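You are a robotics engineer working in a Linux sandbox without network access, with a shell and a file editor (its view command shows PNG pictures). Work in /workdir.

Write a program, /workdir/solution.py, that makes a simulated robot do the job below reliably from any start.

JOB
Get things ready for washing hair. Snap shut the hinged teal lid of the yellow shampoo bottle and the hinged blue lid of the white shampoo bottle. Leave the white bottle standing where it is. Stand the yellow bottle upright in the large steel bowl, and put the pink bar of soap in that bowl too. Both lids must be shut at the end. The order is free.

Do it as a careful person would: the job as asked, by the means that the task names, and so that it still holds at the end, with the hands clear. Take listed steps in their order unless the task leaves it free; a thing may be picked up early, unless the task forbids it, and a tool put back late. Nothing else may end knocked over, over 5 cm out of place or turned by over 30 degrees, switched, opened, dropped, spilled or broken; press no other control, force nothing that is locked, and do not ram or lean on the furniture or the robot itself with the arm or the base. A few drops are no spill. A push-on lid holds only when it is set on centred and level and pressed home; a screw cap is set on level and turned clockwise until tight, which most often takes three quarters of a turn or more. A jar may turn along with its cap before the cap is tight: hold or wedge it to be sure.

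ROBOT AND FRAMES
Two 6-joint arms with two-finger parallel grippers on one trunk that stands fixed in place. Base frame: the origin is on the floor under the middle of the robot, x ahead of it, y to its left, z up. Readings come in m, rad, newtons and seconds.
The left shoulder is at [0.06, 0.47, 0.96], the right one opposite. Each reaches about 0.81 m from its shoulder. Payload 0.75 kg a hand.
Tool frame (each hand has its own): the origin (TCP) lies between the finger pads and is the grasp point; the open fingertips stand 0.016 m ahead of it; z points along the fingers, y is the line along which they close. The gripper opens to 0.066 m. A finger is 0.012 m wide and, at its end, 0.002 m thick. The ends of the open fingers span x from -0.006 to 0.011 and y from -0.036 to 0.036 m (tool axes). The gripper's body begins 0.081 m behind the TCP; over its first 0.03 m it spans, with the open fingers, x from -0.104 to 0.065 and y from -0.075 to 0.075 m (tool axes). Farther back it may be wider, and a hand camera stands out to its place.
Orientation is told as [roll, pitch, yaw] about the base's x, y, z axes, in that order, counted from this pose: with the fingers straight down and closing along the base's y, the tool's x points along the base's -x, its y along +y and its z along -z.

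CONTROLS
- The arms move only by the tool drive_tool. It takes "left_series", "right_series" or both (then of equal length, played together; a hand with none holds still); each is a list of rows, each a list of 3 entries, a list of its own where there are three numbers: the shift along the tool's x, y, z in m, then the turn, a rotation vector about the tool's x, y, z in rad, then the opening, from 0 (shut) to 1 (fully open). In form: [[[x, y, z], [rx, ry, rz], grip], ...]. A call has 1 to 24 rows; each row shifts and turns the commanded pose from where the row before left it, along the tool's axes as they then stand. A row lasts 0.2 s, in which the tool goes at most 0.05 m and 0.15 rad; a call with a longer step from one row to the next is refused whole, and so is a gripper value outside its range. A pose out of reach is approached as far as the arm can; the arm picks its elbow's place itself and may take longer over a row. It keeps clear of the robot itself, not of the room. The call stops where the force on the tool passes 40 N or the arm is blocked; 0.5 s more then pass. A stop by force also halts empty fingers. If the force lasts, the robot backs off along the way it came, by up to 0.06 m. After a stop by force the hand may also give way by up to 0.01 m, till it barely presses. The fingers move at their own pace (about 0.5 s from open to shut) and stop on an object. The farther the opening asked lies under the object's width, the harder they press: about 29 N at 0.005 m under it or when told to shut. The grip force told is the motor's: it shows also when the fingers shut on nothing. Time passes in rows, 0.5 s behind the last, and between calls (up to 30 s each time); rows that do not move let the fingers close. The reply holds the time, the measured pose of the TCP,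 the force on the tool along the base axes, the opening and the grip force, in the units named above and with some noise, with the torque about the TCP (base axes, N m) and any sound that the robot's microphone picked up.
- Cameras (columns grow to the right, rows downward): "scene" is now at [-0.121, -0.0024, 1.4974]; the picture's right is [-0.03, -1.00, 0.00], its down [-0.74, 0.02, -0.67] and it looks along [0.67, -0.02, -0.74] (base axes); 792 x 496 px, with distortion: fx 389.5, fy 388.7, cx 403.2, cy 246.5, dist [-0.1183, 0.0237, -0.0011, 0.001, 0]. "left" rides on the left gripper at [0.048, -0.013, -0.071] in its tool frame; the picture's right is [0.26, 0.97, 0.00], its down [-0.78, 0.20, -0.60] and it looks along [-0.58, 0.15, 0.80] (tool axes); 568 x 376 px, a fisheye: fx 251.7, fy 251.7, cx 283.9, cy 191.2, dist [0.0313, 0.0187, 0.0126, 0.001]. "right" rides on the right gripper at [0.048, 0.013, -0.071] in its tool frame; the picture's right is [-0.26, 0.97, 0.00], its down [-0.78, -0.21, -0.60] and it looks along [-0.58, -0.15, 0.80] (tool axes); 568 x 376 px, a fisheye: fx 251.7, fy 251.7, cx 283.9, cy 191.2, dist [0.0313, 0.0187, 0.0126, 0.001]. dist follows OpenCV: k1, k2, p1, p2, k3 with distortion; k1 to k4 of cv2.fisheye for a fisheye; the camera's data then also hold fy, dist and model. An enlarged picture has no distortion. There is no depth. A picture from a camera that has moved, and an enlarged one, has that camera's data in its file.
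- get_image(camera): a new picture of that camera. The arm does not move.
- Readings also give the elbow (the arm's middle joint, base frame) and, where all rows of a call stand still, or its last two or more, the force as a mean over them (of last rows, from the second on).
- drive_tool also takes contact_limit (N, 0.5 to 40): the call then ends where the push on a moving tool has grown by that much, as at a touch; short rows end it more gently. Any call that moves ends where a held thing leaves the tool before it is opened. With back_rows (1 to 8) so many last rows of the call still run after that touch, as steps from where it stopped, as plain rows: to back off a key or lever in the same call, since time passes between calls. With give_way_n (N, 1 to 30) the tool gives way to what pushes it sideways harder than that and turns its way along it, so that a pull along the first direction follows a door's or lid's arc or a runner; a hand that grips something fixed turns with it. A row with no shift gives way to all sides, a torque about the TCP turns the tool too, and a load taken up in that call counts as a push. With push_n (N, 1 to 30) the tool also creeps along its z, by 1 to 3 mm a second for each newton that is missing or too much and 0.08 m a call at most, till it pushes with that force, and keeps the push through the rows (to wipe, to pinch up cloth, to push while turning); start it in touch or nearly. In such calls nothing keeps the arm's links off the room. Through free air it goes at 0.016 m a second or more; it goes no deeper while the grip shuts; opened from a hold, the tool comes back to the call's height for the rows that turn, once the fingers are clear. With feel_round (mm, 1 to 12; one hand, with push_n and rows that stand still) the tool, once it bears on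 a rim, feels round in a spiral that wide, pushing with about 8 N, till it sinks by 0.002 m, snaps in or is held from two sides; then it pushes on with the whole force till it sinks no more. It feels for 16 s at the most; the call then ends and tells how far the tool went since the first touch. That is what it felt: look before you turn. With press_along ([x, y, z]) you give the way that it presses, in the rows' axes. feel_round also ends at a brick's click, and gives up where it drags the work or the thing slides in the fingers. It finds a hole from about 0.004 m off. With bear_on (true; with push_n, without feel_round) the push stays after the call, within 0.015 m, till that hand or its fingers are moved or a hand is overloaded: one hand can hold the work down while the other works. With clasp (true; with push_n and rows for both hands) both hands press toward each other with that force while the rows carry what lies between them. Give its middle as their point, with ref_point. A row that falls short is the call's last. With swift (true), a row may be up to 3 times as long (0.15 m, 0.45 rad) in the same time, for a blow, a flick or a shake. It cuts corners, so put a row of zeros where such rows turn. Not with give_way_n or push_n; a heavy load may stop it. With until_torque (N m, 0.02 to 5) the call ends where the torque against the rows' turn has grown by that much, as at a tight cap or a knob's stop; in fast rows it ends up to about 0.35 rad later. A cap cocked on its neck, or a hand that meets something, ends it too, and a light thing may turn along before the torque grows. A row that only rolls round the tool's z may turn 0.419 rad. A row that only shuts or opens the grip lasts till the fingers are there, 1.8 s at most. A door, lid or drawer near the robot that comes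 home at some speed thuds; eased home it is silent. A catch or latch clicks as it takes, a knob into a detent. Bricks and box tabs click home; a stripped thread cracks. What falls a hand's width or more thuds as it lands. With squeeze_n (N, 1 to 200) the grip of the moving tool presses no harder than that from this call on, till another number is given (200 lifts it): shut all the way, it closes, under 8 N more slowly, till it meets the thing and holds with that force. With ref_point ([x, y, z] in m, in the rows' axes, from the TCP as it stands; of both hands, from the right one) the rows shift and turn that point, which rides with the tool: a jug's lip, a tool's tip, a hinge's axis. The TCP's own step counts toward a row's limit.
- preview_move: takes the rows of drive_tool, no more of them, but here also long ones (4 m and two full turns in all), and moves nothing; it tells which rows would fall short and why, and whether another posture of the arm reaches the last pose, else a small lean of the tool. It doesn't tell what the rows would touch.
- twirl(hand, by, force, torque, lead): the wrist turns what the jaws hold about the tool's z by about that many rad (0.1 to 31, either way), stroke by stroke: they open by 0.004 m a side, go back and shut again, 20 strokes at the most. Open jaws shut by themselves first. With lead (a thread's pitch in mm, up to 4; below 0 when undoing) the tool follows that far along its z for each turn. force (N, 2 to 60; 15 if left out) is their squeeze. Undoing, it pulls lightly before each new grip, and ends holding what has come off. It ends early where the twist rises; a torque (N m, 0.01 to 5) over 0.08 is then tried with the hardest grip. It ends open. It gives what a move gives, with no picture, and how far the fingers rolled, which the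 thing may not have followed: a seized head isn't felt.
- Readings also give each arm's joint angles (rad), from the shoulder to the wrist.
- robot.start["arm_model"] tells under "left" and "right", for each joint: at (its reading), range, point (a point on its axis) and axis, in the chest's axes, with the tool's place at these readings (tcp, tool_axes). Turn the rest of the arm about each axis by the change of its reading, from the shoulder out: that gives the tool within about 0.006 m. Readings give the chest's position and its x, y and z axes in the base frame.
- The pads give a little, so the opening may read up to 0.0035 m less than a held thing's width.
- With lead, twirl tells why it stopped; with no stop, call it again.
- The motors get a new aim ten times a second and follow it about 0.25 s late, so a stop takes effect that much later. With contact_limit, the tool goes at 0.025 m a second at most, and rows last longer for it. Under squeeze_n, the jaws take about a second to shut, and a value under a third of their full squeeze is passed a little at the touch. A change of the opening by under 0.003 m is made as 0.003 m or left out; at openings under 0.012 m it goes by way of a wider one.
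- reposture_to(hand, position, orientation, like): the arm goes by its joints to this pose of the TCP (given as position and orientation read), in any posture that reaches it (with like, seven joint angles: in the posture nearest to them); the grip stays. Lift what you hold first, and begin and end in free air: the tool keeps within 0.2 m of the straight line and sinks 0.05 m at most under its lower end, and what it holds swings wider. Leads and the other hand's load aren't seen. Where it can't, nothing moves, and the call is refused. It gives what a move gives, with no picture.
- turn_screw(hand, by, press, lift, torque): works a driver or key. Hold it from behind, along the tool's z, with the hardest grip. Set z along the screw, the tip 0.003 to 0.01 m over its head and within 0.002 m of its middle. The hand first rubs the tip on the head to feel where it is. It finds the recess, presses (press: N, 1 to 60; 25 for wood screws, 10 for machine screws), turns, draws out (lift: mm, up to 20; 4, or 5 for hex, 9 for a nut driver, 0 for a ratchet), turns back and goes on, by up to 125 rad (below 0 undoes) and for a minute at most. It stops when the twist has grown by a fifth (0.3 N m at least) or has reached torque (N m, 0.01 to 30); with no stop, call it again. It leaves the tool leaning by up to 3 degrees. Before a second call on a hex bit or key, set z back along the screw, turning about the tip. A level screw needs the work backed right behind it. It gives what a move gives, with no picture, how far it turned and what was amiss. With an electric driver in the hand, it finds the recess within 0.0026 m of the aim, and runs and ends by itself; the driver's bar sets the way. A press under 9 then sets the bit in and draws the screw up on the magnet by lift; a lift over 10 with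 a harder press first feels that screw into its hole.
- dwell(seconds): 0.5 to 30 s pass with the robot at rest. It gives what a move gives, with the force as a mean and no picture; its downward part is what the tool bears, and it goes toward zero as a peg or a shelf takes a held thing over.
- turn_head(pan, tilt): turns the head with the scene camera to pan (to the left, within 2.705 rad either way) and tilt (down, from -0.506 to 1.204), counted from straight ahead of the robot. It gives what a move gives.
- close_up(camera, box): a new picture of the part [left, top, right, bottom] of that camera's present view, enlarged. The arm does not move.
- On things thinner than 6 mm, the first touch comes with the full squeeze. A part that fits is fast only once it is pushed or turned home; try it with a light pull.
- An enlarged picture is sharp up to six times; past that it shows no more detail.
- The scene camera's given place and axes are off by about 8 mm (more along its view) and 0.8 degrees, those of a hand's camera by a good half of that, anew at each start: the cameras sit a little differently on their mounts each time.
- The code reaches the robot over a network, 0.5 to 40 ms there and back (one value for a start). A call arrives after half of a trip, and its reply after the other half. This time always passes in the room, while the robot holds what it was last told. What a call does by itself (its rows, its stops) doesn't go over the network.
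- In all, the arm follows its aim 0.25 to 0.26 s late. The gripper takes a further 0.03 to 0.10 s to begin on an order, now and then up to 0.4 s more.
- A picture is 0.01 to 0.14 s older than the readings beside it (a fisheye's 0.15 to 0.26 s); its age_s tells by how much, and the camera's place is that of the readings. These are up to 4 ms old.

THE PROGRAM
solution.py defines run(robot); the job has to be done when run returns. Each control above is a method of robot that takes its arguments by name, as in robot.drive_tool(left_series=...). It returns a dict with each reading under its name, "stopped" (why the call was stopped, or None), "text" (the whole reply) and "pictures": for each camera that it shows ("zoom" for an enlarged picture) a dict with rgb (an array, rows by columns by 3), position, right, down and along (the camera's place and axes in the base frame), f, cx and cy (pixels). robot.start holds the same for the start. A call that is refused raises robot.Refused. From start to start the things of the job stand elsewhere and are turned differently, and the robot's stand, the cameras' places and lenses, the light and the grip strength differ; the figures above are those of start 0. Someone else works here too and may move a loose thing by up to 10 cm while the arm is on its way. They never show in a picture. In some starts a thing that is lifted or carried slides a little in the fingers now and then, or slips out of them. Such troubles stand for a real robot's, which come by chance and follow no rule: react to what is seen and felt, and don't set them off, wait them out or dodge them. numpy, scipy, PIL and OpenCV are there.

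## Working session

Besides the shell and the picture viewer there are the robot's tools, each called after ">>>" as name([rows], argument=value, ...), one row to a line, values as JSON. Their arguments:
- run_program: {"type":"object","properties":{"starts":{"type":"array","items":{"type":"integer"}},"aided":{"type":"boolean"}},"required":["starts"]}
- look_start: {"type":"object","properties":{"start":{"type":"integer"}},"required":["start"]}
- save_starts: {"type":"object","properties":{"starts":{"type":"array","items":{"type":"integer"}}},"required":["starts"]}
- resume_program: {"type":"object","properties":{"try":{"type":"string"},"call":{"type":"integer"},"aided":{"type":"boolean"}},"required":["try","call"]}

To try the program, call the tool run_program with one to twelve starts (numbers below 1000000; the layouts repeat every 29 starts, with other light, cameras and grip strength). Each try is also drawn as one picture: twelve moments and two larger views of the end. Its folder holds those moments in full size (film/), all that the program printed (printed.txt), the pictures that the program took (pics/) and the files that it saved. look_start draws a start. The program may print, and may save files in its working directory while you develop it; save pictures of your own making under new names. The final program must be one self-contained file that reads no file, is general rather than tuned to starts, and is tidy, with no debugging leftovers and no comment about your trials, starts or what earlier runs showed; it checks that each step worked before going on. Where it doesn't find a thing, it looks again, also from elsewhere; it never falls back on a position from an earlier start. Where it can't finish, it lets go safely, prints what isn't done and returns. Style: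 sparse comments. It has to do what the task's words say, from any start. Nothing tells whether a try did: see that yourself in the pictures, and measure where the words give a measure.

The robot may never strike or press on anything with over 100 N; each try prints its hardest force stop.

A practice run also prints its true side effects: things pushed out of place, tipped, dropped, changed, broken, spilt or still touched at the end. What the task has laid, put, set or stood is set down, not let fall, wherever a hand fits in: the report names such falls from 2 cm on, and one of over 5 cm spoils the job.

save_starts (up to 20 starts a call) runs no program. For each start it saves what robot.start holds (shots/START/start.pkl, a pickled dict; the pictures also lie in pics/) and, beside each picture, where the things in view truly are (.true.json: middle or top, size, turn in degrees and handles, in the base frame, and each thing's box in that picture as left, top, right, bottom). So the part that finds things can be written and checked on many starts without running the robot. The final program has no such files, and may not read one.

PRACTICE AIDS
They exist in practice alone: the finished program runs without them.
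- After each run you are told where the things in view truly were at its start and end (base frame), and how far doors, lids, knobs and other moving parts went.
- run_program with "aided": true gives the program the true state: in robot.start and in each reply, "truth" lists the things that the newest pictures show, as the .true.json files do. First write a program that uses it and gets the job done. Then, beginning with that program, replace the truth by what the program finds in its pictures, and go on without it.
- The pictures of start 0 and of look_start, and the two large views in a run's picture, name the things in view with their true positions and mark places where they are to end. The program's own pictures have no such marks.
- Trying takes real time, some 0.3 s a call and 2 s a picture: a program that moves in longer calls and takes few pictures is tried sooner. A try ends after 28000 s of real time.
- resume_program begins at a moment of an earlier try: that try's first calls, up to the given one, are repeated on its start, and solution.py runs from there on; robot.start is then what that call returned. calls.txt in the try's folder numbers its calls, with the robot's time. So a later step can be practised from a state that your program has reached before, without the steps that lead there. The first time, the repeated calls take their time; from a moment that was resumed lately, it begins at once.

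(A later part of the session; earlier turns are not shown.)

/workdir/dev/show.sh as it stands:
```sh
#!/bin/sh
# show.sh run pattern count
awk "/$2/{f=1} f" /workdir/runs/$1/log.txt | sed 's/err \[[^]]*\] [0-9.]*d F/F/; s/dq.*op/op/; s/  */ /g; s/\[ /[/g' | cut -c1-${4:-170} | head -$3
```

>>> run_program(starts=[149,150,151,152,153,154,155,156,157,158,159,160], aided=true)

```text
start 149: the program ran to its end; ended at 229 s after 185 calls; force stops 2, the hardest at 40 N; side effects: none; picture: runs/032_start149/film.png
truly, at the start (base frame, m): shampoo bottle flip lid middle [0.552, -0.29, 1.066], turned to 100.0 degrees (shut 0.0, open 150.0); junior shampoo bottle flip lid middle [0.632, 0.242, 1.064], turned to 110.0 degrees (shut 0.0, open 150.0); junior shampoo bottle middle [0.62, 0.213, 0.947], turned -22.0 degrees; steel mixing bowl middle [0.535, -0.093, 0.912], turned 90.0 degrees; bar of soap middle [0.443, 0.101, 0.865], turned -104.0 degrees; shampoo bottle middle [0.58, -0.29, 0.947], turned 90.0 degrees
truly, at the end (base frame, m): shampoo bottle flip lid middle [0.58, -0.29, 1.05], turned to -0.0 degrees (shut 0.0, open 150.0); junior shampoo bottle flip lid middle [0.517, -0.072, 1.054], turned to -0.0 degrees (shut 0.0, open 150.0); junior shampoo bottle middle [0.517, -0.072, 0.951], turned 9.0 degrees; steel mixing bowl middle [0.535, -0.093, 0.912], turned 90.0 degrees; bar of soap middle [0.556, -0.115, 0.869], turned -137.0 degrees
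truly, parts that move: shampoo bottle flip lid turns from 0 (shut) to 150 (open) degrees: 100 at the start, 0 to 100 on the way, -0 at the end; junior shampoo bottle flip lid turns from 0 (shut) to 150 (open) degrees: 110 at the start, -0 to 110 on the way, -0 at the end; right table drawer slides from 0 (shut) to 320 (open) mm: 0 at the start, 0 to 0 on the way, 0 at the end; right bulb wall of the blue bottle slides from 0 (shut) to 4 (open) mm: -0 at the start, -0 to -0 on the way, -0 at the end; left bulb wall of the blue bottle slides from 0 (shut) to 4 (open) mm: -0 at the start, -0 to -0 on the way, -0 at the end; left table drawer slides from 0 (shut) to 320 (open) mm: 0 at the start, 0 to 0 on the way, 0 at the end; left bulb wall of the serum bottle slides from 0 (shut) to 4 (open) mm: -0 at the start, -0 to -0 on the way, -0 at the end
Trouble: the left arm did not get there: stopped in row 7 (left hand): the held thing left the tool; the commanded pose is now the measured one
Trouble: the yellow bottle slid down in the fingers
Done.

start 150: the program ran to its end; ended at 194 s after 148 calls; force stops 0; side effects: none; picture: runs/032_start150/film.png
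truly, at the start (base frame, m): shampoo bottle flip lid middle [0.402, -0.44, 1.066], turned to 100.0 degrees (shut 0.0, open 150.0); junior shampoo bottle flip lid middle [0.528, 0.115, 1.064], turned to 110.0 degrees (shut 0.0, open 150.0); junior shampoo bottle middle [0.498, 0.106, 0.947], turned -73.0 degrees; steel mixing bowl middle [0.374, -0.197, 0.912], turned -106.0 degrees; bar of soap middle [0.286, 0.067, 0.865], turned -48.0 degrees; shampoo bottle middle [0.43, -0.44, 0.947], turned 90.0 degrees; right bulb wall of the serum bottle middle [0.589, 0.517, 0.948], slid to -0.0 (shut 0.0, open 0.004); left bulb wall of the serum bottle middle [0.591, 0.512, 0.948], slid to -0.0 (shut 0.0, open 0.004); dropper middle [0.59, 0.515, 0.898], turned -70.0 degrees; funnel middle [0.614, -0.254, 0.963], turned -100.0 degrees; hair oil bottle middle [0.59, 0.515, 0.889], turned -70.0 degrees; bottle cap middle [0.645, 0.415, 0.925], turned -65.0 degrees
truly, at the end (base frame, m): shampoo bottle flip lid middle [0.43, -0.44, 1.05], turned to -0.0 degrees (shut 0.0, open 150.0); junior shampoo bottle flip lid middle [0.355, -0.178, 1.054], turned to -0.0 degrees (shut 0.0, open 150.0); junior shampoo bottle middle [0.355, -0.178, 0.951], turned -139.0 degrees; steel mixing bowl middle [0.374, -0.197, 0.912], turned -106.0 degrees; bar of soap middle [0.397, -0.212, 0.869], turned -125.0 degrees; shampoo bottle middle [0.43, -0.44, 0.947], turned 90.0 degrees; right bulb wall of the serum bottle middle [0.589, 0.517, 0.948], slid to -0.0 (shut 0.0, open 0.004); left bulb wall of the serum bottle middle [0.591, 0.512, 0.948], slid to -0.0 (shut 0.0, open 0.004); dropper middle [0.59, 0.515, 0.898], turned -70.0 degrees
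truly, parts that move: shampoo bottle flip lid turns from 0 (shut) to 150 (open) degrees: 100 at the start, -0 to 100 on the way, -0 at the end; junior shampoo bottle flip lid turns from 0 (shut) to 150 (open) degrees: 110 at the start, -0 to 110 on the way, -0 at the end; right bulb wall of the serum bottle slides from 0 (shut) to 4 (open) mm: -0 at the start, -0 to -0 on the way, -0 at the end; left bulb wall of the serum bottle slides from 0 (shut) to 4 (open) mm: -0 at the start, -0 to -0 on the way, -0 at the end; right table drawer slides from 0 (shut) to 320 (open) mm: 0 at the start, 0 to 0 on the way, 0 at the end; right bulb wall of the blue bottle slides from 0 (shut) to 4 (open) mm: -0 at the start, -0 to -0 on the way, -0 at the end; left bulb wall of the blue bottle slides from 0 (shut) to 4 (open) mm: -0 at the start, -0 to -0 on the way, -0 at the end; left table drawer slides from 0 (shut) to 320 (open) mm: 0 at the start, 0 to 0 on the way, 0 at the end
Done.

start 151: the program ran to its end; ended at 162 s after 127 calls; force stops 0; side effects: none; picture: runs/032_start151/film.png
truly, at the start (base frame, m): shampoo bottle flip lid middle [0.552, -0.24, 1.066], turned to 100.0 degrees (shut 0.0, open 150.0); junior shampoo bottle flip lid middle [0.579, 0.33, 1.064], turned to 110.0 degrees (shut 0.0, open 150.0); junior shampoo bottle middle [0.561, 0.304, 0.947], turned -35.0 degrees; steel mixing bowl middle [0.53, -0.009, 0.912], turned -3.0 degrees; bar of soap middle [0.442, 0.216, 0.865], turned -52.0 degrees; shampoo bottle middle [0.58, -0.24, 0.947], turned 90.0 degrees
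truly, at the end (base frame, m): shampoo bottle flip lid middle [0.581, -0.24, 1.05], turned to -0.0 degrees (shut 0.0, open 150.0); junior shampoo bottle flip lid middle [0.563, -0.001, 1.054], turned to -0.0 degrees (shut 0.0, open 150.0); junior shampoo bottle middle [0.563, -0.001, 0.951], turned -59.0 degrees; steel mixing bowl middle [0.533, -0.011, 0.912], turned -3.0 degrees; bar of soap middle [0.52, -0.032, 0.869], turned -44.0 degrees
truly, parts that move: shampoo bottle flip lid turns from 0 (shut) to 150 (open) degrees: 100 at the start, -0 to 100 on the way, -0 at the end; junior shampoo bottle flip lid turns from 0 (shut) to 150 (open) degrees: 110 at the start, -0 to 110 on the way, -0 at the end; right table drawer slides from 0 (shut) to 320 (open) mm: 0 at the start, 0 to 0 on the way, 0 at the end; left bulb wall of the blue bottle slides from 0 (shut) to 4 (open) mm: -0 at the start, -0 to -0 on the way, -0 at the end; right bulb wall of the blue bottle slides from 0 (shut) to 4 (open) mm: -0 at the start, -0 to -0 on the way, -0 at the end; left table drawer slides from 0 (shut) to 320 (open) mm: 0 at the start, 0 to 0 on the way, 0 at the end; left bulb wall of the serum bottle slides from 0 (shut) to 4 (open) mm: -0 at the start, -0 to -0 on the way, -0 at the end
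Done.

start 152: the program ran to its end; ended at 165 s after 129 calls; force stops 0; side effects: none; picture: runs/032_start152/film.png
truly, at the start (base frame, m): shampoo bottle flip lid middle [0.502, -0.19, 1.066], turned to 100.0 degrees (shut 0.0, open 150.0); junior shampoo bottle flip lid middle [0.511, 0.35, 1.064], turned to 110.0 degrees (shut 0.0, open 150.0); junior shampoo bottle middle [0.525, 0.322, 0.947], turned 26.0 degrees; steel mixing bowl middle [0.494, 0.036, 0.912], turned 91.0 degrees; bar of soap middle [0.394, 0.326, 0.865], turned 16.0 degrees; shampoo bottle middle [0.53, -0.19, 0.947], turned 90.0 degrees
truly, at the end (base frame, m): shampoo bottle flip lid middle [0.53, -0.19, 1.05], turned to -0.0 degrees (shut 0.0, open 150.0); junior shampoo bottle flip lid middle [0.518, 0.056, 1.054], turned to -0.0 degrees (shut 0.0, open 150.0); junior shampoo bottle middle [0.519, 0.056, 0.951], turned -47.0 degrees; steel mixing bowl middle [0.494, 0.036, 0.912], turned 91.0 degrees; bar of soap middle [0.472, 0.033, 0.869], turned -60.0 degrees
truly, parts that move: shampoo bottle flip lid turns from 0 (shut) to 150 (open) degrees: 100 at the start, -0 to 100 on the way, -0 at the end; junior shampoo bottle flip lid turns from 0 (shut) to 150 (open) degrees: 110 at the start, -0 to 110 on the way, -0 at the end; right table drawer slides from 0 (shut) to 320 (open) mm: 0 at the start, 0 to 0 on the way, 0 at the end; left bulb wall of the blue bottle slides from 0 (shut) to 4 (open) mm: -0 at the start, -0 to -0 on the way, -0 at the end; right bulb wall of the blue bottle slides from 0 (shut) to 4 (open) mm: -0 at the start, -0 to -0 on the way, -0 at the end; left table drawer slides from 0 (shut) to 320 (open) mm: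 0 at the start, 0 to 0 on the way, 0 at the end
Done.

start 153: the program ran to its end; ended at 219 s after 181 calls; force stops 0; side effects: none; picture: runs/032_start153/film.png
truly, at the start (base frame, m): shampoo bottle flip lid middle [0.502, -0.19, 1.066], turned to 100.0 degrees (shut 0.0, open 150.0); junior shampoo bottle flip lid middle [0.581, 0.283, 1.064], turned to 110.0 degrees (shut 0.0, open 150.0); junior shampoo bottle middle [0.608, 0.267, 0.947], turned 59.0 degrees; steel mixing bowl middle [0.52, 0.05, 0.912], turned -90.0 degrees; bar of soap middle [0.425, 0.391, 0.865], turned -58.0 degrees; shampoo bottle middle [0.53, -0.19, 0.947], turned 90.0 degrees
truly, at the end (base frame, m): shampoo bottle flip lid middle [0.531, -0.19, 1.05], turned to -0.0 degrees (shut 0.0, open 150.0); junior shampoo bottle flip lid middle [0.542, 0.076, 1.054], turned to -0.0 degrees (shut 0.0, open 150.0); junior shampoo bottle middle [0.542, 0.076, 0.951], turned -35.0 degrees; steel mixing bowl middle [0.52, 0.05, 0.912], turned -90.0 degrees; bar of soap middle [0.499, 0.046, 0.869], turned -46.0 degrees
truly, parts that move: shampoo bottle flip lid turns from 0 (shut) to 150 (open) degrees: 100 at the start, -0 to 100 on the way, -0 at the end; junior shampoo bottle flip lid turns from 0 (shut) to 150 (open) degrees: 110 at the start, -0 to 110 on the way, -0 at the end; right table drawer slides from 0 (shut) to 320 (open) mm: 0 at the start, 0 to 0 on the way, 0 at the end; left bulb wall of the blue bottle slides from 0 (shut) to 4 (open) mm: -0 at the start, -0 to -0 on the way, -0 at the end; right bulb wall of the blue bottle slides from 0 (shut) to 4 (open) mm: -0 at the start, -0 to -0 on the way, -0 at the end; left table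 drawer slides from 0 (shut) to 320 (open) mm: 0 at the start, 0 to 0 on the way, 0 at the end; left bulb wall of the serum bottle slides from 0 (shut) to 4 (open) mm: -0 at the start, -0 to -0 on the way, -0 at the end
Trouble: the left arm did not get there: stopped in row 8 (left hand): the held thing left the tool; the commanded pose is now the measured one
Trouble: the left arm did not get there: stopped in row 6 (left hand): the held thing left the tool; the commanded pose is now the measured one
Done.

start 154: the program ran to its end; ended at 156 s after 128 calls; force stops 0; side effects: none; picture: runs/032_start154/film.png
truly, at the start (base frame, m): shampoo bottle flip lid middle [0.552, -0.24, 1.066], turned to 100.0 degrees (shut 0.0, open 150.0); junior shampoo bottle flip lid middle [0.604, 0.301, 1.064], turned to 110.0 degrees (shut 0.0, open 150.0); junior shampoo bottle middle [0.629, 0.32, 0.947], turned 127.0 degrees; steel mixing bowl middle [0.522, -0.029, 0.912], turned 95.0 degrees; bar of soap middle [0.478, 0.181, 0.865], turned -175.0 degrees; shampoo bottle middle [0.58, -0.24, 0.947], turned 90.0 degrees
truly, at the end (base frame, m): shampoo bottle flip lid middle [0.58, -0.24, 1.05], turned to -0.0 degrees (shut 0.0, open 150.0); junior shampoo bottle flip lid middle [0.549, -0.007, 1.054], turned to -0.0 degrees (shut 0.0, open 150.0); junior shampoo bottle middle [0.549, -0.007, 0.951], turned 128.0 degrees; steel mixing bowl middle [0.522, -0.029, 0.912], turned 95.0 degrees; bar of soap middle [0.518, -0.049, 0.869], turned 140.0 degrees
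truly, parts that move: shampoo bottle flip lid turns from 0 (shut) to 150 (open) degrees: 100 at the start, -0 to 100 on the way, -0 at the end; junior shampoo bottle flip lid turns from 0 (shut) to 150 (open) degrees: 110 at the start, -0 to 110 on the way, -0 at the end; right table drawer slides from 0 (shut) to 320 (open) mm: 0 at the start, 0 to 0 on the way, 0 at the end; left bulb wall of the blue bottle slides from 0 (shut) to 4 (open) mm: -0 at the start, -0 to -0 on the way, -0 at the end; right bulb wall of the blue bottle slides from 0 (shut) to 4 (open) mm: -0 at the start, -0 to -0 on the way, -0 at the end; left table drawer slides from 0 (shut) to 320 (open) mm: 0 at the start, 0 to 0 on the way, 0 at the end; left bulb wall of the serum bottle slides from 0 (shut) to 4 (open) mm: -0 at the start, -0 to -0 on the way, -0 at the end; right bulb wall of the serum bottle slides from 0 (shut) to 4 (open) mm: -0 at the start, -0 to -0 on the way, -0 at the end
Done.

start 155: the program ran to its end; ended at 164 s after 127 calls; force stops 0; side effects: none; picture: runs/032_start155/film.png
truly, at the start (base frame, m): shampoo bottle flip lid middle [0.502, -0.29, 1.066], turned to 100.0 degrees (shut 0.0, open 150.0); junior shampoo bottle flip lid middle [0.519, 0.214, 1.064], turned to 110.0 degrees (shut 0.0, open 150.0); junior shampoo bottle middle [0.549, 0.223, 0.947], turned 106.0 degrees; steel mixing bowl middle [0.474, -0.059, 0.912], turned 79.0 degrees; bar of soap middle [0.435, 0.21, 0.865], turned 139.0 degrees; shampoo bottle middle [0.53, -0.29, 0.947], turned 90.0 degrees
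truly, at the end (base frame, m): shampoo bottle flip lid middle [0.53, -0.29, 1.05], turned to -0.0 degrees (shut 0.0, open 150.0); junior shampoo bottle flip lid middle [0.454, -0.074, 1.054], turned to -0.0 degrees (shut 0.0, open 150.0); junior shampoo bottle middle [0.454, -0.074, 0.951], turned 122.0 degrees; steel mixing bowl middle [0.474, -0.06, 0.912], turned 79.0 degrees; bar of soap middle [0.501, -0.053, 0.869], turned 110.0 degrees
truly, parts that move: shampoo bottle flip lid turns from 0 (shut) to 150 (open) degrees: 100 at the start, -0 to 100 on the way, -0 at the end; junior shampoo bottle flip lid turns from 0 (shut) to 150 (open) degrees: 110 at the start, -0 to 110 on the way, -0 at the end; right table drawer slides from 0 (shut) to 320 (open) mm: 0 at the start, 0 to 0 on the way, 0 at the end; left bulb wall of the blue bottle slides from 0 (shut) to 4 (open) mm: -0 at the start, -0 to -0 on the way, -0 at the end; right bulb wall of the blue bottle slides from 0 (shut) to 4 (open) mm: -0 at the start, -0 to -0 on the way, -0 at the end; left table drawer slides from 0 (shut) to 320 (open) mm: 0 at the start, 0 to 0 on the way, 0 at the end; left bulb wall of the serum bottle slides from 0 (shut) to 4 (open) mm: -0 at the start, -0 to -0 on the way, -0 at the end
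Done.

start 156: the program ran to its end; ended at 186 s after 145 calls; force stops 0; side effects: none; picture: runs/032_start156/film.png
truly, at the start (base frame, m): shampoo bottle flip lid middle [0.452, -0.29, 1.066], turned to 100.0 degrees (shut 0.0, open 150.0); junior shampoo bottle flip lid middle [0.494, 0.289, 1.064], turned to 110.0 degrees (shut 0.0, open 150.0); junior shampoo bottle middle [0.515, 0.312, 0.947], turned 138.0 degrees; steel mixing bowl middle [0.465, -0.07, 0.912], turned 93.0 degrees; bar of soap middle [0.355, 0.167, 0.865], turned 151.0 degrees; shampoo bottle middle [0.48, -0.29, 0.947], turned 90.0 degrees
truly, at the end (base frame, m): shampoo bottle flip lid middle [0.48, -0.29, 1.05], turned to -0.0 degrees (shut 0.0, open 150.0); junior shampoo bottle flip lid middle [0.437, -0.075, 1.054], turned to -0.0 degrees (shut 0.0, open 150.0); junior shampoo bottle middle [0.437, -0.075, 0.951], turned 130.0 degrees; steel mixing bowl middle [0.465, -0.07, 0.912], turned 92.0 degrees; bar of soap middle [0.492, -0.066, 0.869], turned 105.0 degrees; shampoo bottle middle [0.48, -0.29, 0.947], turned 90.0 degrees
truly, parts that move: shampoo bottle flip lid turns from 0 (shut) to 150 (open) degrees: 100 at the start, -0 to 100 on the way, -0 at the end; junior shampoo bottle flip lid turns from 0 (shut) to 150 (open) degrees: 110 at the start, 0 to 110 on the way, -0 at the end; right table drawer slides from 0 (shut) to 320 (open) mm: 0 at the start, 0 to 0 on the way, 0 at the end; right bulb wall of the blue bottle slides from 0 (shut) to 4 (open) mm: -0 at the start, -0 to -0 on the way, -0 at the end; left bulb wall of the blue bottle slides from 0 (shut) to 4 (open) mm: -0 at the start, -0 to -0 on the way, -0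 at the end; left table drawer slides from 0 (shut) to 320 (open) mm: 0 at the start, 0 to 0 on the way, 0 at the end; left bulb wall of the serum bottle slides from 0 (shut) to 4 (open) mm: -0 at the start, -0 to -0 on the way, -0 at the end; right bulb wall of the serum bottle slides from 0 (shut) to 4 (open) mm: -0 at the start, -0 to -0 on the way, -0 at the end
Trouble: the left arm did not get there: stopped in row 5 (left hand): the held thing left the tool; the commanded pose is now the measured one
Done.

start 157: the program ran to its end; ended at 180 s after 157 calls; force stops 0; side effects: none; picture: runs/032_start157/film.png
truly, at the start (base frame, m): shampoo bottle flip lid middle [0.502, -0.24, 1.066], turned to 100.0 degrees (shut 0.0, open 150.0); junior shampoo bottle flip lid middle [0.55, 0.326, 1.064], turned to 110.0 degrees (shut 0.0, open 150.0); junior shampoo bottle middle [0.519, 0.324, 0.947], turned -87.0 degrees; steel mixing bowl middle [0.456, -0.056, 0.912], turned 180.0 degrees; bar of soap middle [0.525, 0.178, 0.865], turned 102.0 degrees; shampoo bottle middle [0.53, -0.24, 0.947], turned 90.0 degrees
truly, at the end (base frame, m): shampoo bottle flip lid middle [0.53, -0.24, 1.05], turned to -0.0 degrees (shut 0.0, open 150.0); junior shampoo bottle flip lid middle [0.479, -0.04, 1.059], turned to 14.2 degrees (shut 0.0, open 150.0); junior shampoo bottle middle [0.478, -0.041, 0.951], turned -76.0 degrees; steel mixing bowl middle [0.456, -0.056, 0.912], turned 180.0 degrees; bar of soap middle [0.433, -0.075, 0.869], turned 130.0 degrees
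truly, parts that move: shampoo bottle flip lid turns from 0 (shut) to 150 (open) degrees: 100 at the start, -0 to 100 on the way, -0 at the end; junior shampoo bottle flip lid turns from 0 (shut) to 150 (open) degrees: 110 at the start, 14.2 to 110 on the way, 14.2 at the end; right table drawer slides from 0 (shut) to 320 (open) mm: 0 at the start, 0 to 0 on the way, 0 at the end; left bulb wall of the blue bottle slides from 0 (shut) to 4 (open) mm: -0 at the start, -0 to -0 on the way, -0 at the end; left table drawer slides from 0 (shut) to 320 (open) mm: 0 at the start, 0 to 0 on the way, 0 at the end; left bulb wall of the serum bottle slides from 0 (shut) to 4 (open) mm: -0 at the start, -0 to -0 on the way, -0 at the end; right bulb wall of the blue bottle slides from 0 (shut) to 4 (open) mm: -0 at the start, -0 to -0 on the way, -0 at the end
Trouble: the yellow bottle's lid has not swung over
Trouble: the yellow bottle's lid has not swung over
Trouble: the yellow bottle's lid has not swung over
Trouble: the yellow bottle's lid has not swung over
Trouble: the yellow bottle's lid has not swung over
Not done: snap the yellow bottle's lid shut

start 158: the program ran to its end; ended at 294 s after 249 calls; force stops 4, the hardest at 40 N; side effects: none; picture: runs/032_start158/film.png
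truly, at the start (base frame, m): shampoo bottle flip lid middle [0.552, -0.29, 1.066], turned to 100.0 degrees (shut 0.0, open 150.0); junior shampoo bottle flip lid middle [0.546, 0.279, 1.064], turned to 110.0 degrees (shut 0.0, open 150.0); junior shampoo bottle middle [0.577, 0.287, 0.947], turned 104.0 degrees; steel mixing bowl middle [0.511, -0.101, 0.912], turned -86.0 degrees; bar of soap middle [0.463, 0.213, 0.865], turned -130.0 degrees; shampoo bottle middle [0.58, -0.29, 0.947], turned 90.0 degrees
truly, at the end (base frame, m): shampoo bottle flip lid middle [0.58, -0.29, 1.05], turned to -0.0 degrees (shut 0.0, open 150.0); junior shampoo bottle flip lid middle [0.504, -0.077, 1.056], turned to 5.2 degrees (shut 0.0, open 150.0); junior shampoo bottle middle [0.504, -0.077, 0.951], turned 46.0 degrees; steel mixing bowl middle [0.511, -0.101, 0.912], turned -86.0 degrees; bar of soap middle [0.533, -0.119, 0.869], turned -134.0 degrees
truly, parts that move: shampoo bottle flip lid turns from 0 (shut) to 150 (open) degrees: 100 at the start, -0 to 100 on the way, -0 at the end; junior shampoo bottle flip lid turns from 0 (shut) to 150 (open) degrees: 110 at the start, 4.2 to 110 on the way, 5.2 at the end; right table drawer slides from 0 (shut) to 320 (open) mm: 0 at the start, 0 to 0 on the way, 0 at the end; left bulb wall of the blue bottle slides from 0 (shut) to 4 (open) mm: -0 at the start, -0 to -0 on the way, -0 at the end; right bulb wall of the blue bottle slides from 0 (shut) to 4 (open) mm: -0 at the start, -0 to -0 on the way, -0 at the end; left table drawer slides from 0 (shut) to 320 (open) mm: 0 at the start, 0 to 0 on the way, 0 at the end; left bulb wall of the serum bottle slides from 0 (shut) to 4 (open) mm: -0 at the start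, -0 to -0 on the way, -0 at the end; right bulb wall of the serum bottle slides from 0 (shut) to 4 (open) mm: -0 at the start, -0 to -0 on the way, -0 at the end
Trouble: the white bottle's lid does not follow the finger
Trouble: the yellow bottle's lid did not click
Trouble: the yellow bottle's lid did not click
Trouble: the yellow bottle's lid did not click
Trouble: the yellow bottle's lid did not click
Trouble: the yellow bottle's lid did not click
Not done: snap the yellow bottle's lid shut

start 159: the program ran to its end; ended at 157 s after 128 calls; force stops 0; side effects: none; picture: runs/032_start159/film.png
truly, at the start (base frame, m): shampoo bottle flip lid middle [0.502, -0.24, 1.066], turned to 100.0 degrees (shut 0.0, open 150.0); junior shampoo bottle flip lid middle [0.535, 0.398, 1.064], turned to 110.0 degrees (shut 0.0, open 150.0); junior shampoo bottle middle [0.557, 0.375, 0.947], turned 44.0 degrees; steel mixing bowl middle [0.52, 0.0, 0.912], turned -90.0 degrees; bar of soap middle [0.531, 0.23, 0.865], turned -166.0 degrees; shampoo bottle middle [0.53, -0.24, 0.947], turned 90.0 degrees
truly, at the end (base frame, m): shampoo bottle flip lid middle [0.53, -0.24, 1.05], turned to -0.0 degrees (shut 0.0, open 150.0); junior shampoo bottle flip lid middle [0.545, 0.018, 1.054], turned to -0.0 degrees (shut 0.0, open 150.0); junior shampoo bottle middle [0.545, 0.018, 0.951], turned -44.0 degrees; steel mixing bowl middle [0.52, 0.0, 0.912], turned -90.0 degrees; bar of soap middle [0.507, -0.022, 0.869], turned 135.0 degrees
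truly, parts that move: shampoo bottle flip lid turns from 0 (shut) to 150 (open) degrees: 100 at the start, -0 to 100 on the way, -0 at the end; junior shampoo bottle flip lid turns from 0 (shut) to 150 (open) degrees: 110 at the start, -0 to 110 on the way, -0 at the end; right table drawer slides from 0 (shut) to 320 (open) mm: 0 at the start, 0 to 0 on the way, 0 at the end; left bulb wall of the blue bottle slides from 0 (shut) to 4 (open) mm: -0 at the start, -0 to -0 on the way, -0 at the end; left table drawer slides from 0 (shut) to 320 (open) mm: 0 at the start, 0 to 0 on the way, 0 at the end; left bulb wall of the serum bottle slides from 0 (shut) to 4 (open) mm: -0 at the start, -0 to -0 on the way, -0 at the end; right bulb wall of the serum bottle slides from 0 (shut) to 4 (open) mm: -0 at the start, -0 to -0 on the way, -0 at the end; right bulb wall of the blue bottle slides from 0 (shut) to 4 (open) mm: -0 at the start, -0 to -0 on the way, -0 at the end
Done.

start 160: the program ran to its end; ended at 159 s after 121 calls; force stops 0; side effects: none; picture: runs/032_start160/film.png
truly, at the start (base frame, m): shampoo bottle flip lid middle [0.502, -0.24, 1.066], turned to 100.0 degrees (shut 0.0, open 150.0); junior shampoo bottle flip lid middle [0.55, 0.17, 1.064], turned to 110.0 degrees (shut 0.0, open 150.0); junior shampoo bottle middle [0.575, 0.189, 0.947], turned 128.0 degrees; steel mixing bowl middle [0.52, 0.0, 0.912], turned -90.0 degrees; bar of soap middle [0.434, 0.206, 0.865], turned -119.0 degrees; shampoo bottle middle [0.53, -0.24, 0.947], turned 90.0 degrees
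truly, at the end (base frame, m): shampoo bottle flip lid middle [0.53, -0.24, 1.05], turned to -0.0 degrees (shut 0.0, open 150.0); junior shampoo bottle flip lid middle [0.537, 0.017, 1.054], turned to -0.0 degrees (shut 0.0, open 150.0); junior shampoo bottle middle [0.537, 0.017, 0.951], turned 126.0 degrees; steel mixing bowl middle [0.52, 0.0, 0.912], turned -90.0 degrees; bar of soap middle [0.502, -0.023, 0.869], turned -39.0 degrees
truly, parts that move: shampoo bottle flip lid turns from 0 (shut) to 150 (open) degrees: 100 at the start, -0 to 100 on the way, -0 at the end; junior shampoo bottle flip lid turns from 0 (shut) to 150 (open) degrees: 110 at the start, -0 to 110 on the way, -0 at the end; right table drawer slides from 0 (shut) to 320 (open) mm: 0 at the start, 0 to 0 on the way, 0 at the end; left bulb wall of the blue bottle slides from 0 (shut) to 4 (open) mm: -0 at the start, -0 to -0 on the way, -0 at the end; left table drawer slides from 0 (shut) to 320 (open) mm: 0 at the start, 0 to 0 on the way, 0 at the end; right bulb wall of the blue bottle slides from 0 (shut) to 4 (open) mm: -0 at the start, -0 to -0 on the way, -0 at the end
Done.
```

```bash
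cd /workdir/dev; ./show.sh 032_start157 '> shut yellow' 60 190
```

```text
> shut yellow bottle
> sweep yellow bottle
> plan_sweep yellow bottle
< plan_sweep 0.2s ((-1.7020402847209413), (1.1519173063162575))
 #35 l t=45.1 to [0.551 0.401 1.112] F [-27. -5. -8.] q [0.83 1.15 1.92 -1.27] op 0.0659 
 fit14 yellow bottle q=0.90 p [0.521 0.326 1.051] yaw -177 up [-0.7 0.9] lid 110 moved [4. -0. 1.9] | err [3. 2. 5.7] 0.0d lid 110.0 0.1s
 #37 l t=46.7 to [0.55 0.36 1.095] F [29. 4. 5.] q [0.96 1.14 1.82 -1.34] op 0.0659 
 fit15 yellow bottle q=0.85 p [0.521 0.324 1.05 ] yaw -177 up [-0.9 1.3] lid 111 moved [-0.5 -1.4 -1. ] | err [2.5 0.6 4.7] -0.0d lid 110.0 0.1s
 #39 l t=48.2 to [0.546 0.331 1.082] F [28. 3. 3.] q [1.05 1.13 1.75 -1.37] op 0.0659 
 #40 l t=50.7 to [0.506 0.329 1.107] F [23. 2. 4.] q [1.26 1.13 1.72 -1.39] op 0.0659 ylid 55.8
 fit16 yellow bottle q=0.83 p [0.52 0.326 1.051] yaw -175 up [0.5 1.2] lid 58 moved [-0.4 1.3 1. ] | err [2.1 2. 5.6] 2.0d lid 55.8 0.1s
 #42 l t=52.5 to [0.488 0.328 1.096] F [20. 2. 3.] q [1.38 1.12 1.7 -1.45] op 0.0659 ylid 21.5
 #43 l t=53.9 to [0.49 0.35 1.137] F [-20. -4. -6.] q [1.25 1.13 1.8 -1.35] op 0.0659 
> press yellow bottle
> plan_press yellow bottle
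< plan_press 0.0s [[-0.864 0.302 0.403] [0.273 0.953 -0.127] [-0.423 0. -0.906]]
 #44 l t=58.8 to [0.479 0.336 1.131] F [1. 1. 5.] q [1.4 -0. 1.3 0. ] op 0.0659 
 fit17 yellow bottle q=0.73 p [0.516 0.321 1.042] yaw -179 up [-15.3 2.1] lid 36 moved [-4.5 -3.2 -8.1] | err [-2. -2.5 -3.5] -2.4d lid 21.5 0.2s
 fit18 yellow bottle q=0.72 p [0.516 0.321 1.042] yaw -179 up [-15.4 2. ] lid 38 moved [-0.1 0. 0. ] | err [-2.1 -2.5 -3.4] -2.2d lid 21.5 0.1s
< press TROUBLE the yellow bottle's lid has not swung over
< shut TROUBLE the yellow bottle's lid has not swung over
> take_stock
 #47 l t=62.1 to [0.25 0.52 1.2 ] F [10. 1. 10.] q [1.48 0. 2.08 -0.26] op 0.0659 
 fit19 white bottle q=1.00 p [0.53 -0.237 1.048] yaw 3 up [0.2 0.6] lid 3 moved [-1.2 0.4 0.9] | err [-0.3 3.1 2.6] 2.8d lid -0.0 0.1s
 fit20 yellow bottle q=0.54 p [0.508 0.321 1.044] yaw -160 up [-12.1 -6.6] lid 48 moved [-7.8 0.1 2.2] | err [-10. -2.4 -1.2] 16.5d lid 21.5 0.1s
 fit21 yellow bottle q=0.85 p [0.519 0.327 1.047] yaw -176 up [1.5 -0. ] lid 11 moved [3.1 5.4 5.5] | err [1. 2.9 2. ] 0.5d lid 21.5 0.4s
 fit22 yellow bottle q=0.32 p [0.732 0.446 0.874] yaw 46 up [49.2 29.1] lid 62 moved [-18.5 -6. 2.3] | err [213.9 122.6 -170.7] 42.5d lid 21.5 0.2s
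 fit23 yellow bottle q=0.86 p [0.533 0.334 1.035] yaw -166 up [4.9 1.6] lid 24 moved [-35. -20.3 25.3] | err [14.8 10. -9.7] 11.0d lid 21.5 0.3s
 fit24 soap q=1.00 p [0.518 0.18 0.872] yaw 104 up [-4.7 -2.4] lid 0 moved [-0.5 -0.1 0.5] | err [-7.3 1.7 7.3] 1.8d lid 0 0.0s
 survey: missing [] score 0.64 shift [0.012 -0.009 0.019] bowl err [3. 1.] 
> shut yellow bottle
> press yellow bottle
> plan_press yellow bottle
< plan_press 0.0s [[-0.871 0.277 0.406] [0.251 0.961 -0.117] [-0.423 0. -0.906]]
 #55 l t=66.8 to [0.491 0.343 1.117] F [-15. 5. -8.] q [1.4 -0.01 1.27 0.02] op 0.0659 
 fit25 yellow bottle q=0.79 p [0.518 0.321 1.046] yaw -173 up [-0.1 1.8] lid 25 moved [-15.2 -13.2 10.5] | err [-0.4 -3.2 0.8] 3.5d lid 21.5 0.2s
 fit26 yellow bottle q=0.73 p [0.517 0.321 1.043] yaw -180 up [-14.3 2.6] lid 37 moved [-0.4 0.7 -2.5] | err [-0.7 -2.4 -1.6] -3.0d lid 21.5 0.2s
< press TROUBLE the yellow bottle's lid has not swung over
< shut TROUBLE the yellow bottle's lid has not swung over
> take_stock
 #58 l t=70.0 to [0.25 0.52 1.2 ] F [10. 2. 10.] q [1.51 0.02 2.05 -0.29] op 0.0659 
 fit27 white bottle q=1.00 p [0.529 -0.237 1.048] yaw 3 up [0.3 0.4] lid 2 moved [-0.9 0.3 0.5] | err [-1.2 3.4 3.1] 2.8d lid -0.0 0.1s
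 fit28 yellow bottle q=0.55 p [0.512 0.323 1.044] yaw -160 up [-11.2 -6.2] lid 38 moved [-5.7 1.7 0.3] | err [-6.4 -0.8 -1.3] 17.0d lid 21.5 0.1s
 fit29 yellow bottle q=0.84 p [0.519 0.327 1.047] yaw -176 up [1.5 -0. ] lid 11 moved [1.6 5.3 3.5] | err [0.9 2.8 1.9] 0.5d lid 21.5 0.3s
 fit30 yellow bottle q=0.31 p [0.731 0.446 0.874] yaw 43 up [49.2 29. ] lid 62 moved [-18.6 -6.3 2.3] | err [213.2 122.1 -170.7] 39.4d lid 21.5 0.2s
 fit31 yellow bottle q=0.86 p [0.532 0.334 1.035] yaw -166 up [4.6 1.4] lid 24 moved [-34.8 -20.2 25.5] | err [14.4 9.8 -9.5] 10.1d lid 21.5 0.3s
 fit32 soap q=1.00 p [0.518 0.18 0.872] yaw 104 up [-4.7 -2.3] lid 0 moved [-0.2 -0. -0.1] | err [-7.4 1.7 7.2] 1.8d lid 0 0.0s
 survey: missing [] score 0.64 shift [0.012 -0.009 0.019] bowl err [3. 1.] 
> shut yellow bottle
> press yellow bottle
> plan_press yellow bottle
< plan_press 0.1s [[-0.871 0.278 0.406] [0.252 0.961 -0.117] [-0.423 0. -0.906]]
 #66 l t=74.8 to [0.49 0.343 1.117] F [-15. 6. -10.] q [1.41 -0.01 1.27 0.01] op 0.0659 
 fit33 yellow bottle q=0.79 p [0.518 0.321 1.045] yaw -173 up [-0.2 1.8] lid 25 moved [-14.5 -12.3 10. ] | err [-0.1 -2.5 0.4] 3.5d lid 21.5 0.1s
 fit34 yellow bottle q=0.72 p [0.517 0.322 1.043] yaw 180 up [-14.3 2.7] lid 37 moved [-1.4 0.5 -2.5] | err [-1.5 -1.9 -2.1] -3.9d lid 21.5 0.2s
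< press TROUBLE the yellow bottle's lid has not swung over
< shut TROUBLE the yellow bottle's lid has not swung over
> take_stock
 #69 l t=78.1 to [0.25 0.52 1.2 ] F [10. 0. 9.] q [1.5 0.01 2.06 -0.27] op 0.0659 
 fit35 white bottle q=1.00 p [0.529 -0.237 1.049] yaw 3 up [0.3 0.3] lid 2 moved [-0.1 0. 0.4] | err [-1.3 3.5 3.6] 2.8d lid -0.0 0.1s
```

```bash
cd /workdir/dev; ./show.sh 032_start158 '> press yellow' 125 150 | grep -v -E 'fit.*(white|soap)|take_stock|survey|> plan|< shut'
```

```text
> press yellow bottle
< plan_press 0.0s [[-0.849 0.349 0.396] [0.316 0.937 -0.147] [-0.423 0. -0.906]]
 #60 l t=74.1 to [0.547 0.292 1.133] F [-19. 7. -12.] q [0.98 -0. 1.43 -0.01] op 0.066 
 fit25 yellow bottle q=0.77 p [0.575 0.288 1.052] yaw 4 up [-12.7 -2.2] lid 5 moved [-2.8 11.2 0.5] | err [-2. 1.2 7. ] -9.7d lid 8.7 0.1s
 fit26 yellow bottle q=0.76 p [0.575 0.288 1.052] yaw 5 up [-12.8 -2.1] lid 5 moved [-0.2 -0.2 0.2] | err [-2.2 1. 7.2] -9.1d lid 8.7 0.2s
 #63 l t=76.2 to [0.581 0.288 1.104] F [-21. 7. -10.] q [0.89 0.01 1.39 -0.03] op 0.0 
 #64 l t=77.4 to [0.581 0.288 1.104] F [-8. 4. -3.] q [0.89 0. 1.39 -0.02] op 0.0 
 fit27 yellow bottle q=0.89 p [0.583 0.285 1.057] yaw -154 up [4.2 -2.4] lid 104 moved [7.8 -3.2 4.5] | err [5.6 -2.2 11.7] 12.0d lid 8.7 0.2s
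 fit28 yellow bottle q=0.85 p [0.583 0.285 1.057] yaw -153 up [5. -2.7] lid 103 moved [0.3 -0.2 0. ] | err [5.9 -2.3 11.7] 12.8d lid 8.7 0.2s
 #67 l t=79.2 to [0.571 0.277 1.092] F [23. -8. 10.] q [0.99 -0. 1.34 0. ] op 0.0 
 #68 nudge [572.2 275.8 1090.1] [20. -8. 10.] 
 #69 nudge [573.4 275.4 1088. ] [18. -8. 10.] 
 #70 nudge [573.8 275.6 1082.6] [20. -7. 9.] 
 #71 nudge [574.4 275.8 1077.9] [19. -8. 8.] 
 #72 nudge [575.4 275.8 1076.7] [20. -8. 11.] ylid 5.1
 #73 nudge [575.1 276. 1076.6] [19. -7. 12.] ylid 5.0
 #74 nudge [575.2 276. 1076.5] [17. -7. 12.] ylid 4.9
 #75 nudge [575. 276.1 1076.5] [15. -6. 15.] ylid 4.8
 #76 nudge [574.8 276.1 1076.6] [16. -6. 16.] 
 #77 nudge [574.9 276.1 1076.5] [15. -6. 18.] 
 #78 nudge [574.8 276.2 1076.5] [14. -4. 20.] ylid 4.7
 #79 nudge [574.7 276.2 1076.4] [13. -4. 22.] ylid 4.6
 #80 nudge [574.4 276.2 1076.5] [14. -5. 23.] 
 #81 nudge [573.9 276.2 1076.4] [15. -6. 25.] 
 #82 nudge [574.2 276.2 1076.3] [12. -4. 27.] ylid 4.4
 #83 nudge [574.3 276.2 1076.2] [13. -4. 30.] ylid 4.3
 #84 nudge [574.8 276.2 1076.1] [13. -4. 33.] ylid 4.2
 #85 l t=94.0 to [0.543 0.296 1.138] F [-19. 6. -13.] q [0.98 0.02 1.44 -0.02] op 0.0 ylid 5.2
 #86 grip 1.0 0.066 0.0 
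 #87 l t=99.0 to [0.25 0.52 1.2 ] F [9. 2. 9.] q [1.5 0. 2.06 -0.27] op 0.066 
 fit30 yellow bottle q=0.90 p [0.581 0.289 1.051] yaw -167 up [0.5 -0.6] lid 22 moved [-2.2 3.9 -5.3] | err [3.6 1.6 6.3] -0.5d lid 5.2 0.4s
> shut yellow bottle
> press yellow bottle
< plan_press 0.1s [[-0.856 0.329 0.399] [0.298 0.944 -0.139] [-0.423 0. -0.906]]
 #93 l t=103.2 to [0.54 0.3 1.133] F [-17. 7. -10.] q [1.02 -0.01 1.41 0.01] op 0.066 
 fit32 yellow bottle q=0.91 p [0.579 0.287 1.048] yaw -163 up [-3.9 -1. ] lid 12 moved [-1.9 -1.1 -3.2] | err [1.7 0.4 3.1] 2.9d lid 5.2 0.1s
 #95 l t=105.3 to [0.576 0.286 1.099] F [-19. 7. -10.] q [0.95 -0. 1.36 0.02] op 0.0 
 fit33 yellow bottle q=0.89 p [0.578 0.286 1.046] yaw -164 up [-2.5 -1.8] lid 13 moved [-0.9 -1.4 -1.7] | err [0.9 -1. 1.5] 2.4d lid 5.2 0.1s
 #97 l t=107.2 to [0.563 0.281 1.082] F [22. -7. 9.] q [1.11 -0.02 1.26 0.03] op 0.0 
 #98 nudge [563.7 280.4 1076.9] [20. -7. 7.] 
 #99 nudge [564.9 279.7 1076.1] [18. -6. 11.] ylid 5.1
 #100 nudge [565.3 279.6 1076.1] [14. -5. 14.] y[0.578, 0.287, 0.947] y104 t0 ylid 5.0
 #101 nudge [565.4 279.8 1076.1] [12. -4. 17.] 
 #102 nudge [565.9 279.8 1076.3] [11. -4. 21.] y[0.578, 0.287, 0.948] y104 t1 ylid 4.9
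 #103 nudge [565.3 280.2 1076. ] [9. -4. 25.] y[0.578, 0.287, 0.947] y104 t0 ylid 4.8
 #104 nudge [566.8 279.4 1076.2] [11. -4. 30.] y[0.579, 0.286, 0.948] y104 t1
 #105 nudge [567.3 279.2 1076.2] [13. -4. 36.] ylid 4.7
 !! call 106 stopped in row 1 (left hand): the force on the tool passed its limit at 40 N (the readings are from after the stop); the commanded pose i
 #107 l t=115.8 to [0.537 0.297 1.128] F [-18. 7. -12.] q [1.07 -0. 1.38 0.01] op 0.0 y[0.578, 0.287, 0.947] y104 t0 ylid 5.2
 #108 grip 1.0 0.066 0.1 y[0.577, 0.287, 0.947] y104 t0
 #109 l t=120.6 to [0.25 0.52 1.2 ] F [8. 2. 10.] q [1.5 0.02 2.06 -0.27] op 0.066 
 fit35 yellow bottle q=0.92 p [0.58 0.288 1.051] yaw -165 up [-0. -0.8] lid 34 moved [1.8 2. 4.8] | err [2.7 1.8 6.2] 0.7d lid 5.2 0.1s
> shut yellow bottle
> press yellow bottle
< plan_press 0.1s [[-0.856 0.33 0.399] [0.299 0.944 -0.139] [-0.423 0. -0.906]]
 #115 l t=124.7 to [0.539 0.3 1.133] F [-17. 7. -10.] q [1.05 -0.01 1.41 0.01] op 0.066 
 fit37 yellow bottle q=0.92 p [0.578 0.287 1.049] yaw -163 up [-4. -1.1] lid 11 moved [-1.8 -1.2 -2.3] | err [0.9 0.6 4. ] 2.8d lid 5.2 0.2s
 #117 l t=126.6 to [0.575 0.285 1.1 ] F [-20. 6. -9.] q [0.94 -0. 1.37 0.01] op 0.0 
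 fit38 yellow bottle q=0.89 p [0.578 0.286 1.047] yaw -163 up [-2.4 -2. ] lid 13 moved [0.1 -1.2 -2.3] | err [1. -0.7 1.7] 2.4d lid 5.2 0.2s
 #119 l t=128.6 to [0.568 0.282 1.082] F [22. -7. 8.] q [1.08 -0.01 1.27 0.02] op 0.0 
 #120 nudge [568.6 282.7 1076.6] [18. -6. 12.] ylid 5.1
 #121 nudge [569.6 282.2 1076.5] [15. -5. 16.] y[0.578, 0.287, 0.947] y104 t0 ylid 4.9
 #122 nudge [570.3 282.2 1076.6] [11. -3. 21.] y[0.578, 0.286, 0.948] y104 t1 ylid 4.8
 #123 nudge [570.4 282.2 1076.5] [12. -3. 26.] ylid 4.6
 #124 nudge [571.8 281.7 1076.4] [13. -3. 35.] y[0.579, 0.286, 0.948] y105 t1 ylid 4.4
 !! call 125 stopped in row 1 (left hand): the force on the tool passed its limit at 40 N (the readings are from after the stop); the commanded pose i
 #126 l t=135.0 to [0.537 0.297 1.128] F [-6. 2. -11.] q [1.05 -0. 1.4 0.01] op 0.0 y[0.578, 0.287, 0.947] y105 t0 ylid 5.2
 #127 grip 1.0 0.066 0.0 
 #128 l t=139.8 to [0.25 0.52 1.2 ] F [9. 0. 9.] q [1.49 0.01 2.07 -0.27] op 0.066 
 fit40 yellow bottle q=0.93 p [0.581 0.289 1.052] yaw -164 up [0.5 -0.5] lid 33 moved [3. 3.2 5. ] | err [3. 1.5 6.7] 1.4d lid 5.2 0.1s
> shut yellow bottle
> press yellow bottle
< plan_press 0.1s [[-0.856 0.328 0.399] [0.297 0.945 -0.139] [-0.423 0. -0.906]]
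 #134 l t=144.1 to [0.54 0.3 1.133] F [-17. 7. -10.] q [1.03 -0.01 1.41 0.01] op 0.066 
 fit42 yellow bottle q=0.92 p [0.58 0.288 1.048] yaw -163 up [-3.5 -0.8] lid 13 moved [-0.9 -1. -3.4] | err [2.1 0.5 3.3] 2.7d lid 5.2 0.1s
 #136 l t=146.0 to [0.577 0.286 1.1 ] F [-21. 7. -9.] q [0.94 0. 1.36 0.01] op 0.0 
 fit43 yellow bottle q=0.87 p [0.58 0.286 1.047] yaw -163 up [-2.2 -1.6] lid 14 moved [-0.1 -1.4 -1.7] | err [2. -0.9 1.6] 2.3d lid 5.2 0.1s
 #138 l t=147.8 to [0.567 0.282 1.082] F [21. -6. 8.] q [1.09 -0.01 1.27 0.02] op 0.0 
 #139 nudge [567.6 283.8 1076.3] [19. -6. 10.] ylid 5.1
 #140 nudge [568.9 282.8 1076.6] [15. -4. 15.] y[0.578, 0.286, 0.948] y105 t1 ylid 5.0
 #141 nudge [569.7 282.3 1076.6] [12. -4. 20.] y[0.579, 0.286, 0.948] y105 t1 ylid 4.9
 #142 nudge [569.3 282.7 1076.6] [10. -3. 25.] ylid 4.7
 #143 nudge [571.3 281.9 1076.9] [14. -2. 34.] y[0.58, 0.286, 0.948] y105 t2 ylid 4.5
 !! call 144 stopped in row 1 (left hand): the force on the tool passed its limit at 40 N (the readings are from after the stop); the commanded pose i
 #145 l t=154.2 to [0.539 0.298 1.128] F [-18. 5. -12.] q [1.05 -0. 1.39 0.01] op 0.0 y[0.576, 0.287, 0.948] y105 t1 ylid 5.2
 #146 grip 1.0 0.066 0.1 y[0.576, 0.286, 0.947] y105 t0
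 #147 l t=159.1 to [0.25 0.52 1.2 ] F [9. 1. 10.] q [1.5 0.01 2.06 -0.26] op 0.066 y[0.577, 0.287, 0.947] y105 t0
 fit45 yellow bottle q=0.92 p [0.581 0.288 1.051] yaw -164 up [0.3 -0.6] lid 33 moved [1. 2. 4.5] | err [3. 1.9 6.1] 1.0d lid 5.2 0.1s
> shut yellow bottle
> press yellow bottle
< plan_press 0.0s [[-0.856 0.329 0.399] [0.298 0.944 -0.139] [-0.423 0. -0.906]]
 #153 l t=163.4 to [0.54 0.3 1.133] F [-17. 6. -10.] q [1.02 -0.01 1.42 0.01] op 0.066 
 fit47 yellow bottle q=0.91 p [0.579 0.287 1.049] yaw -162 up [-3.5 -1. ] lid 11 moved [-2. -1.6 -2.6] | err [1.1 0.2 3.6] 2.6d lid 5.2 0.1s
 #155 l t=165.3 to [0.576 0.285 1.1 ] F [-19. 7. -10.] q [0.95 0. 1.36 0.01] op 0.0 
 fit48 yellow bottle q=0.89 p [0.579 0.286 1.046] yaw -163 up [-2.3 -1.8] lid 15 moved [-0.5 -0.7 -2.1] | err [0.5 -0.5 1.4] 1.8d lid 5.2 0.2s
 #157 l t=167.2 to [0.564 0.281 1.082] F [22. -8. 8.] q [1.1 -0.01 1.26 0.02] op 0.0 
 #158 nudge [565.4 280.6 1076. ] [17. -6. 10.] y[0.578, 0.287, 0.947] y105 t0 ylid 5.1
 #159 nudge [565. 280.6 1075.9] [13. -6. 15.] ylid 5.0
 #160 nudge [565.4 280.5 1076. ] [11. -4. 19.] y[0.578, 0.286, 0.947] y105 t1
 #161 nudge [566.2 280.2 1076.3] [11. -3. 26.] y[0.578, 0.286, 0.948] y105 t1 ylid 4.9
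```

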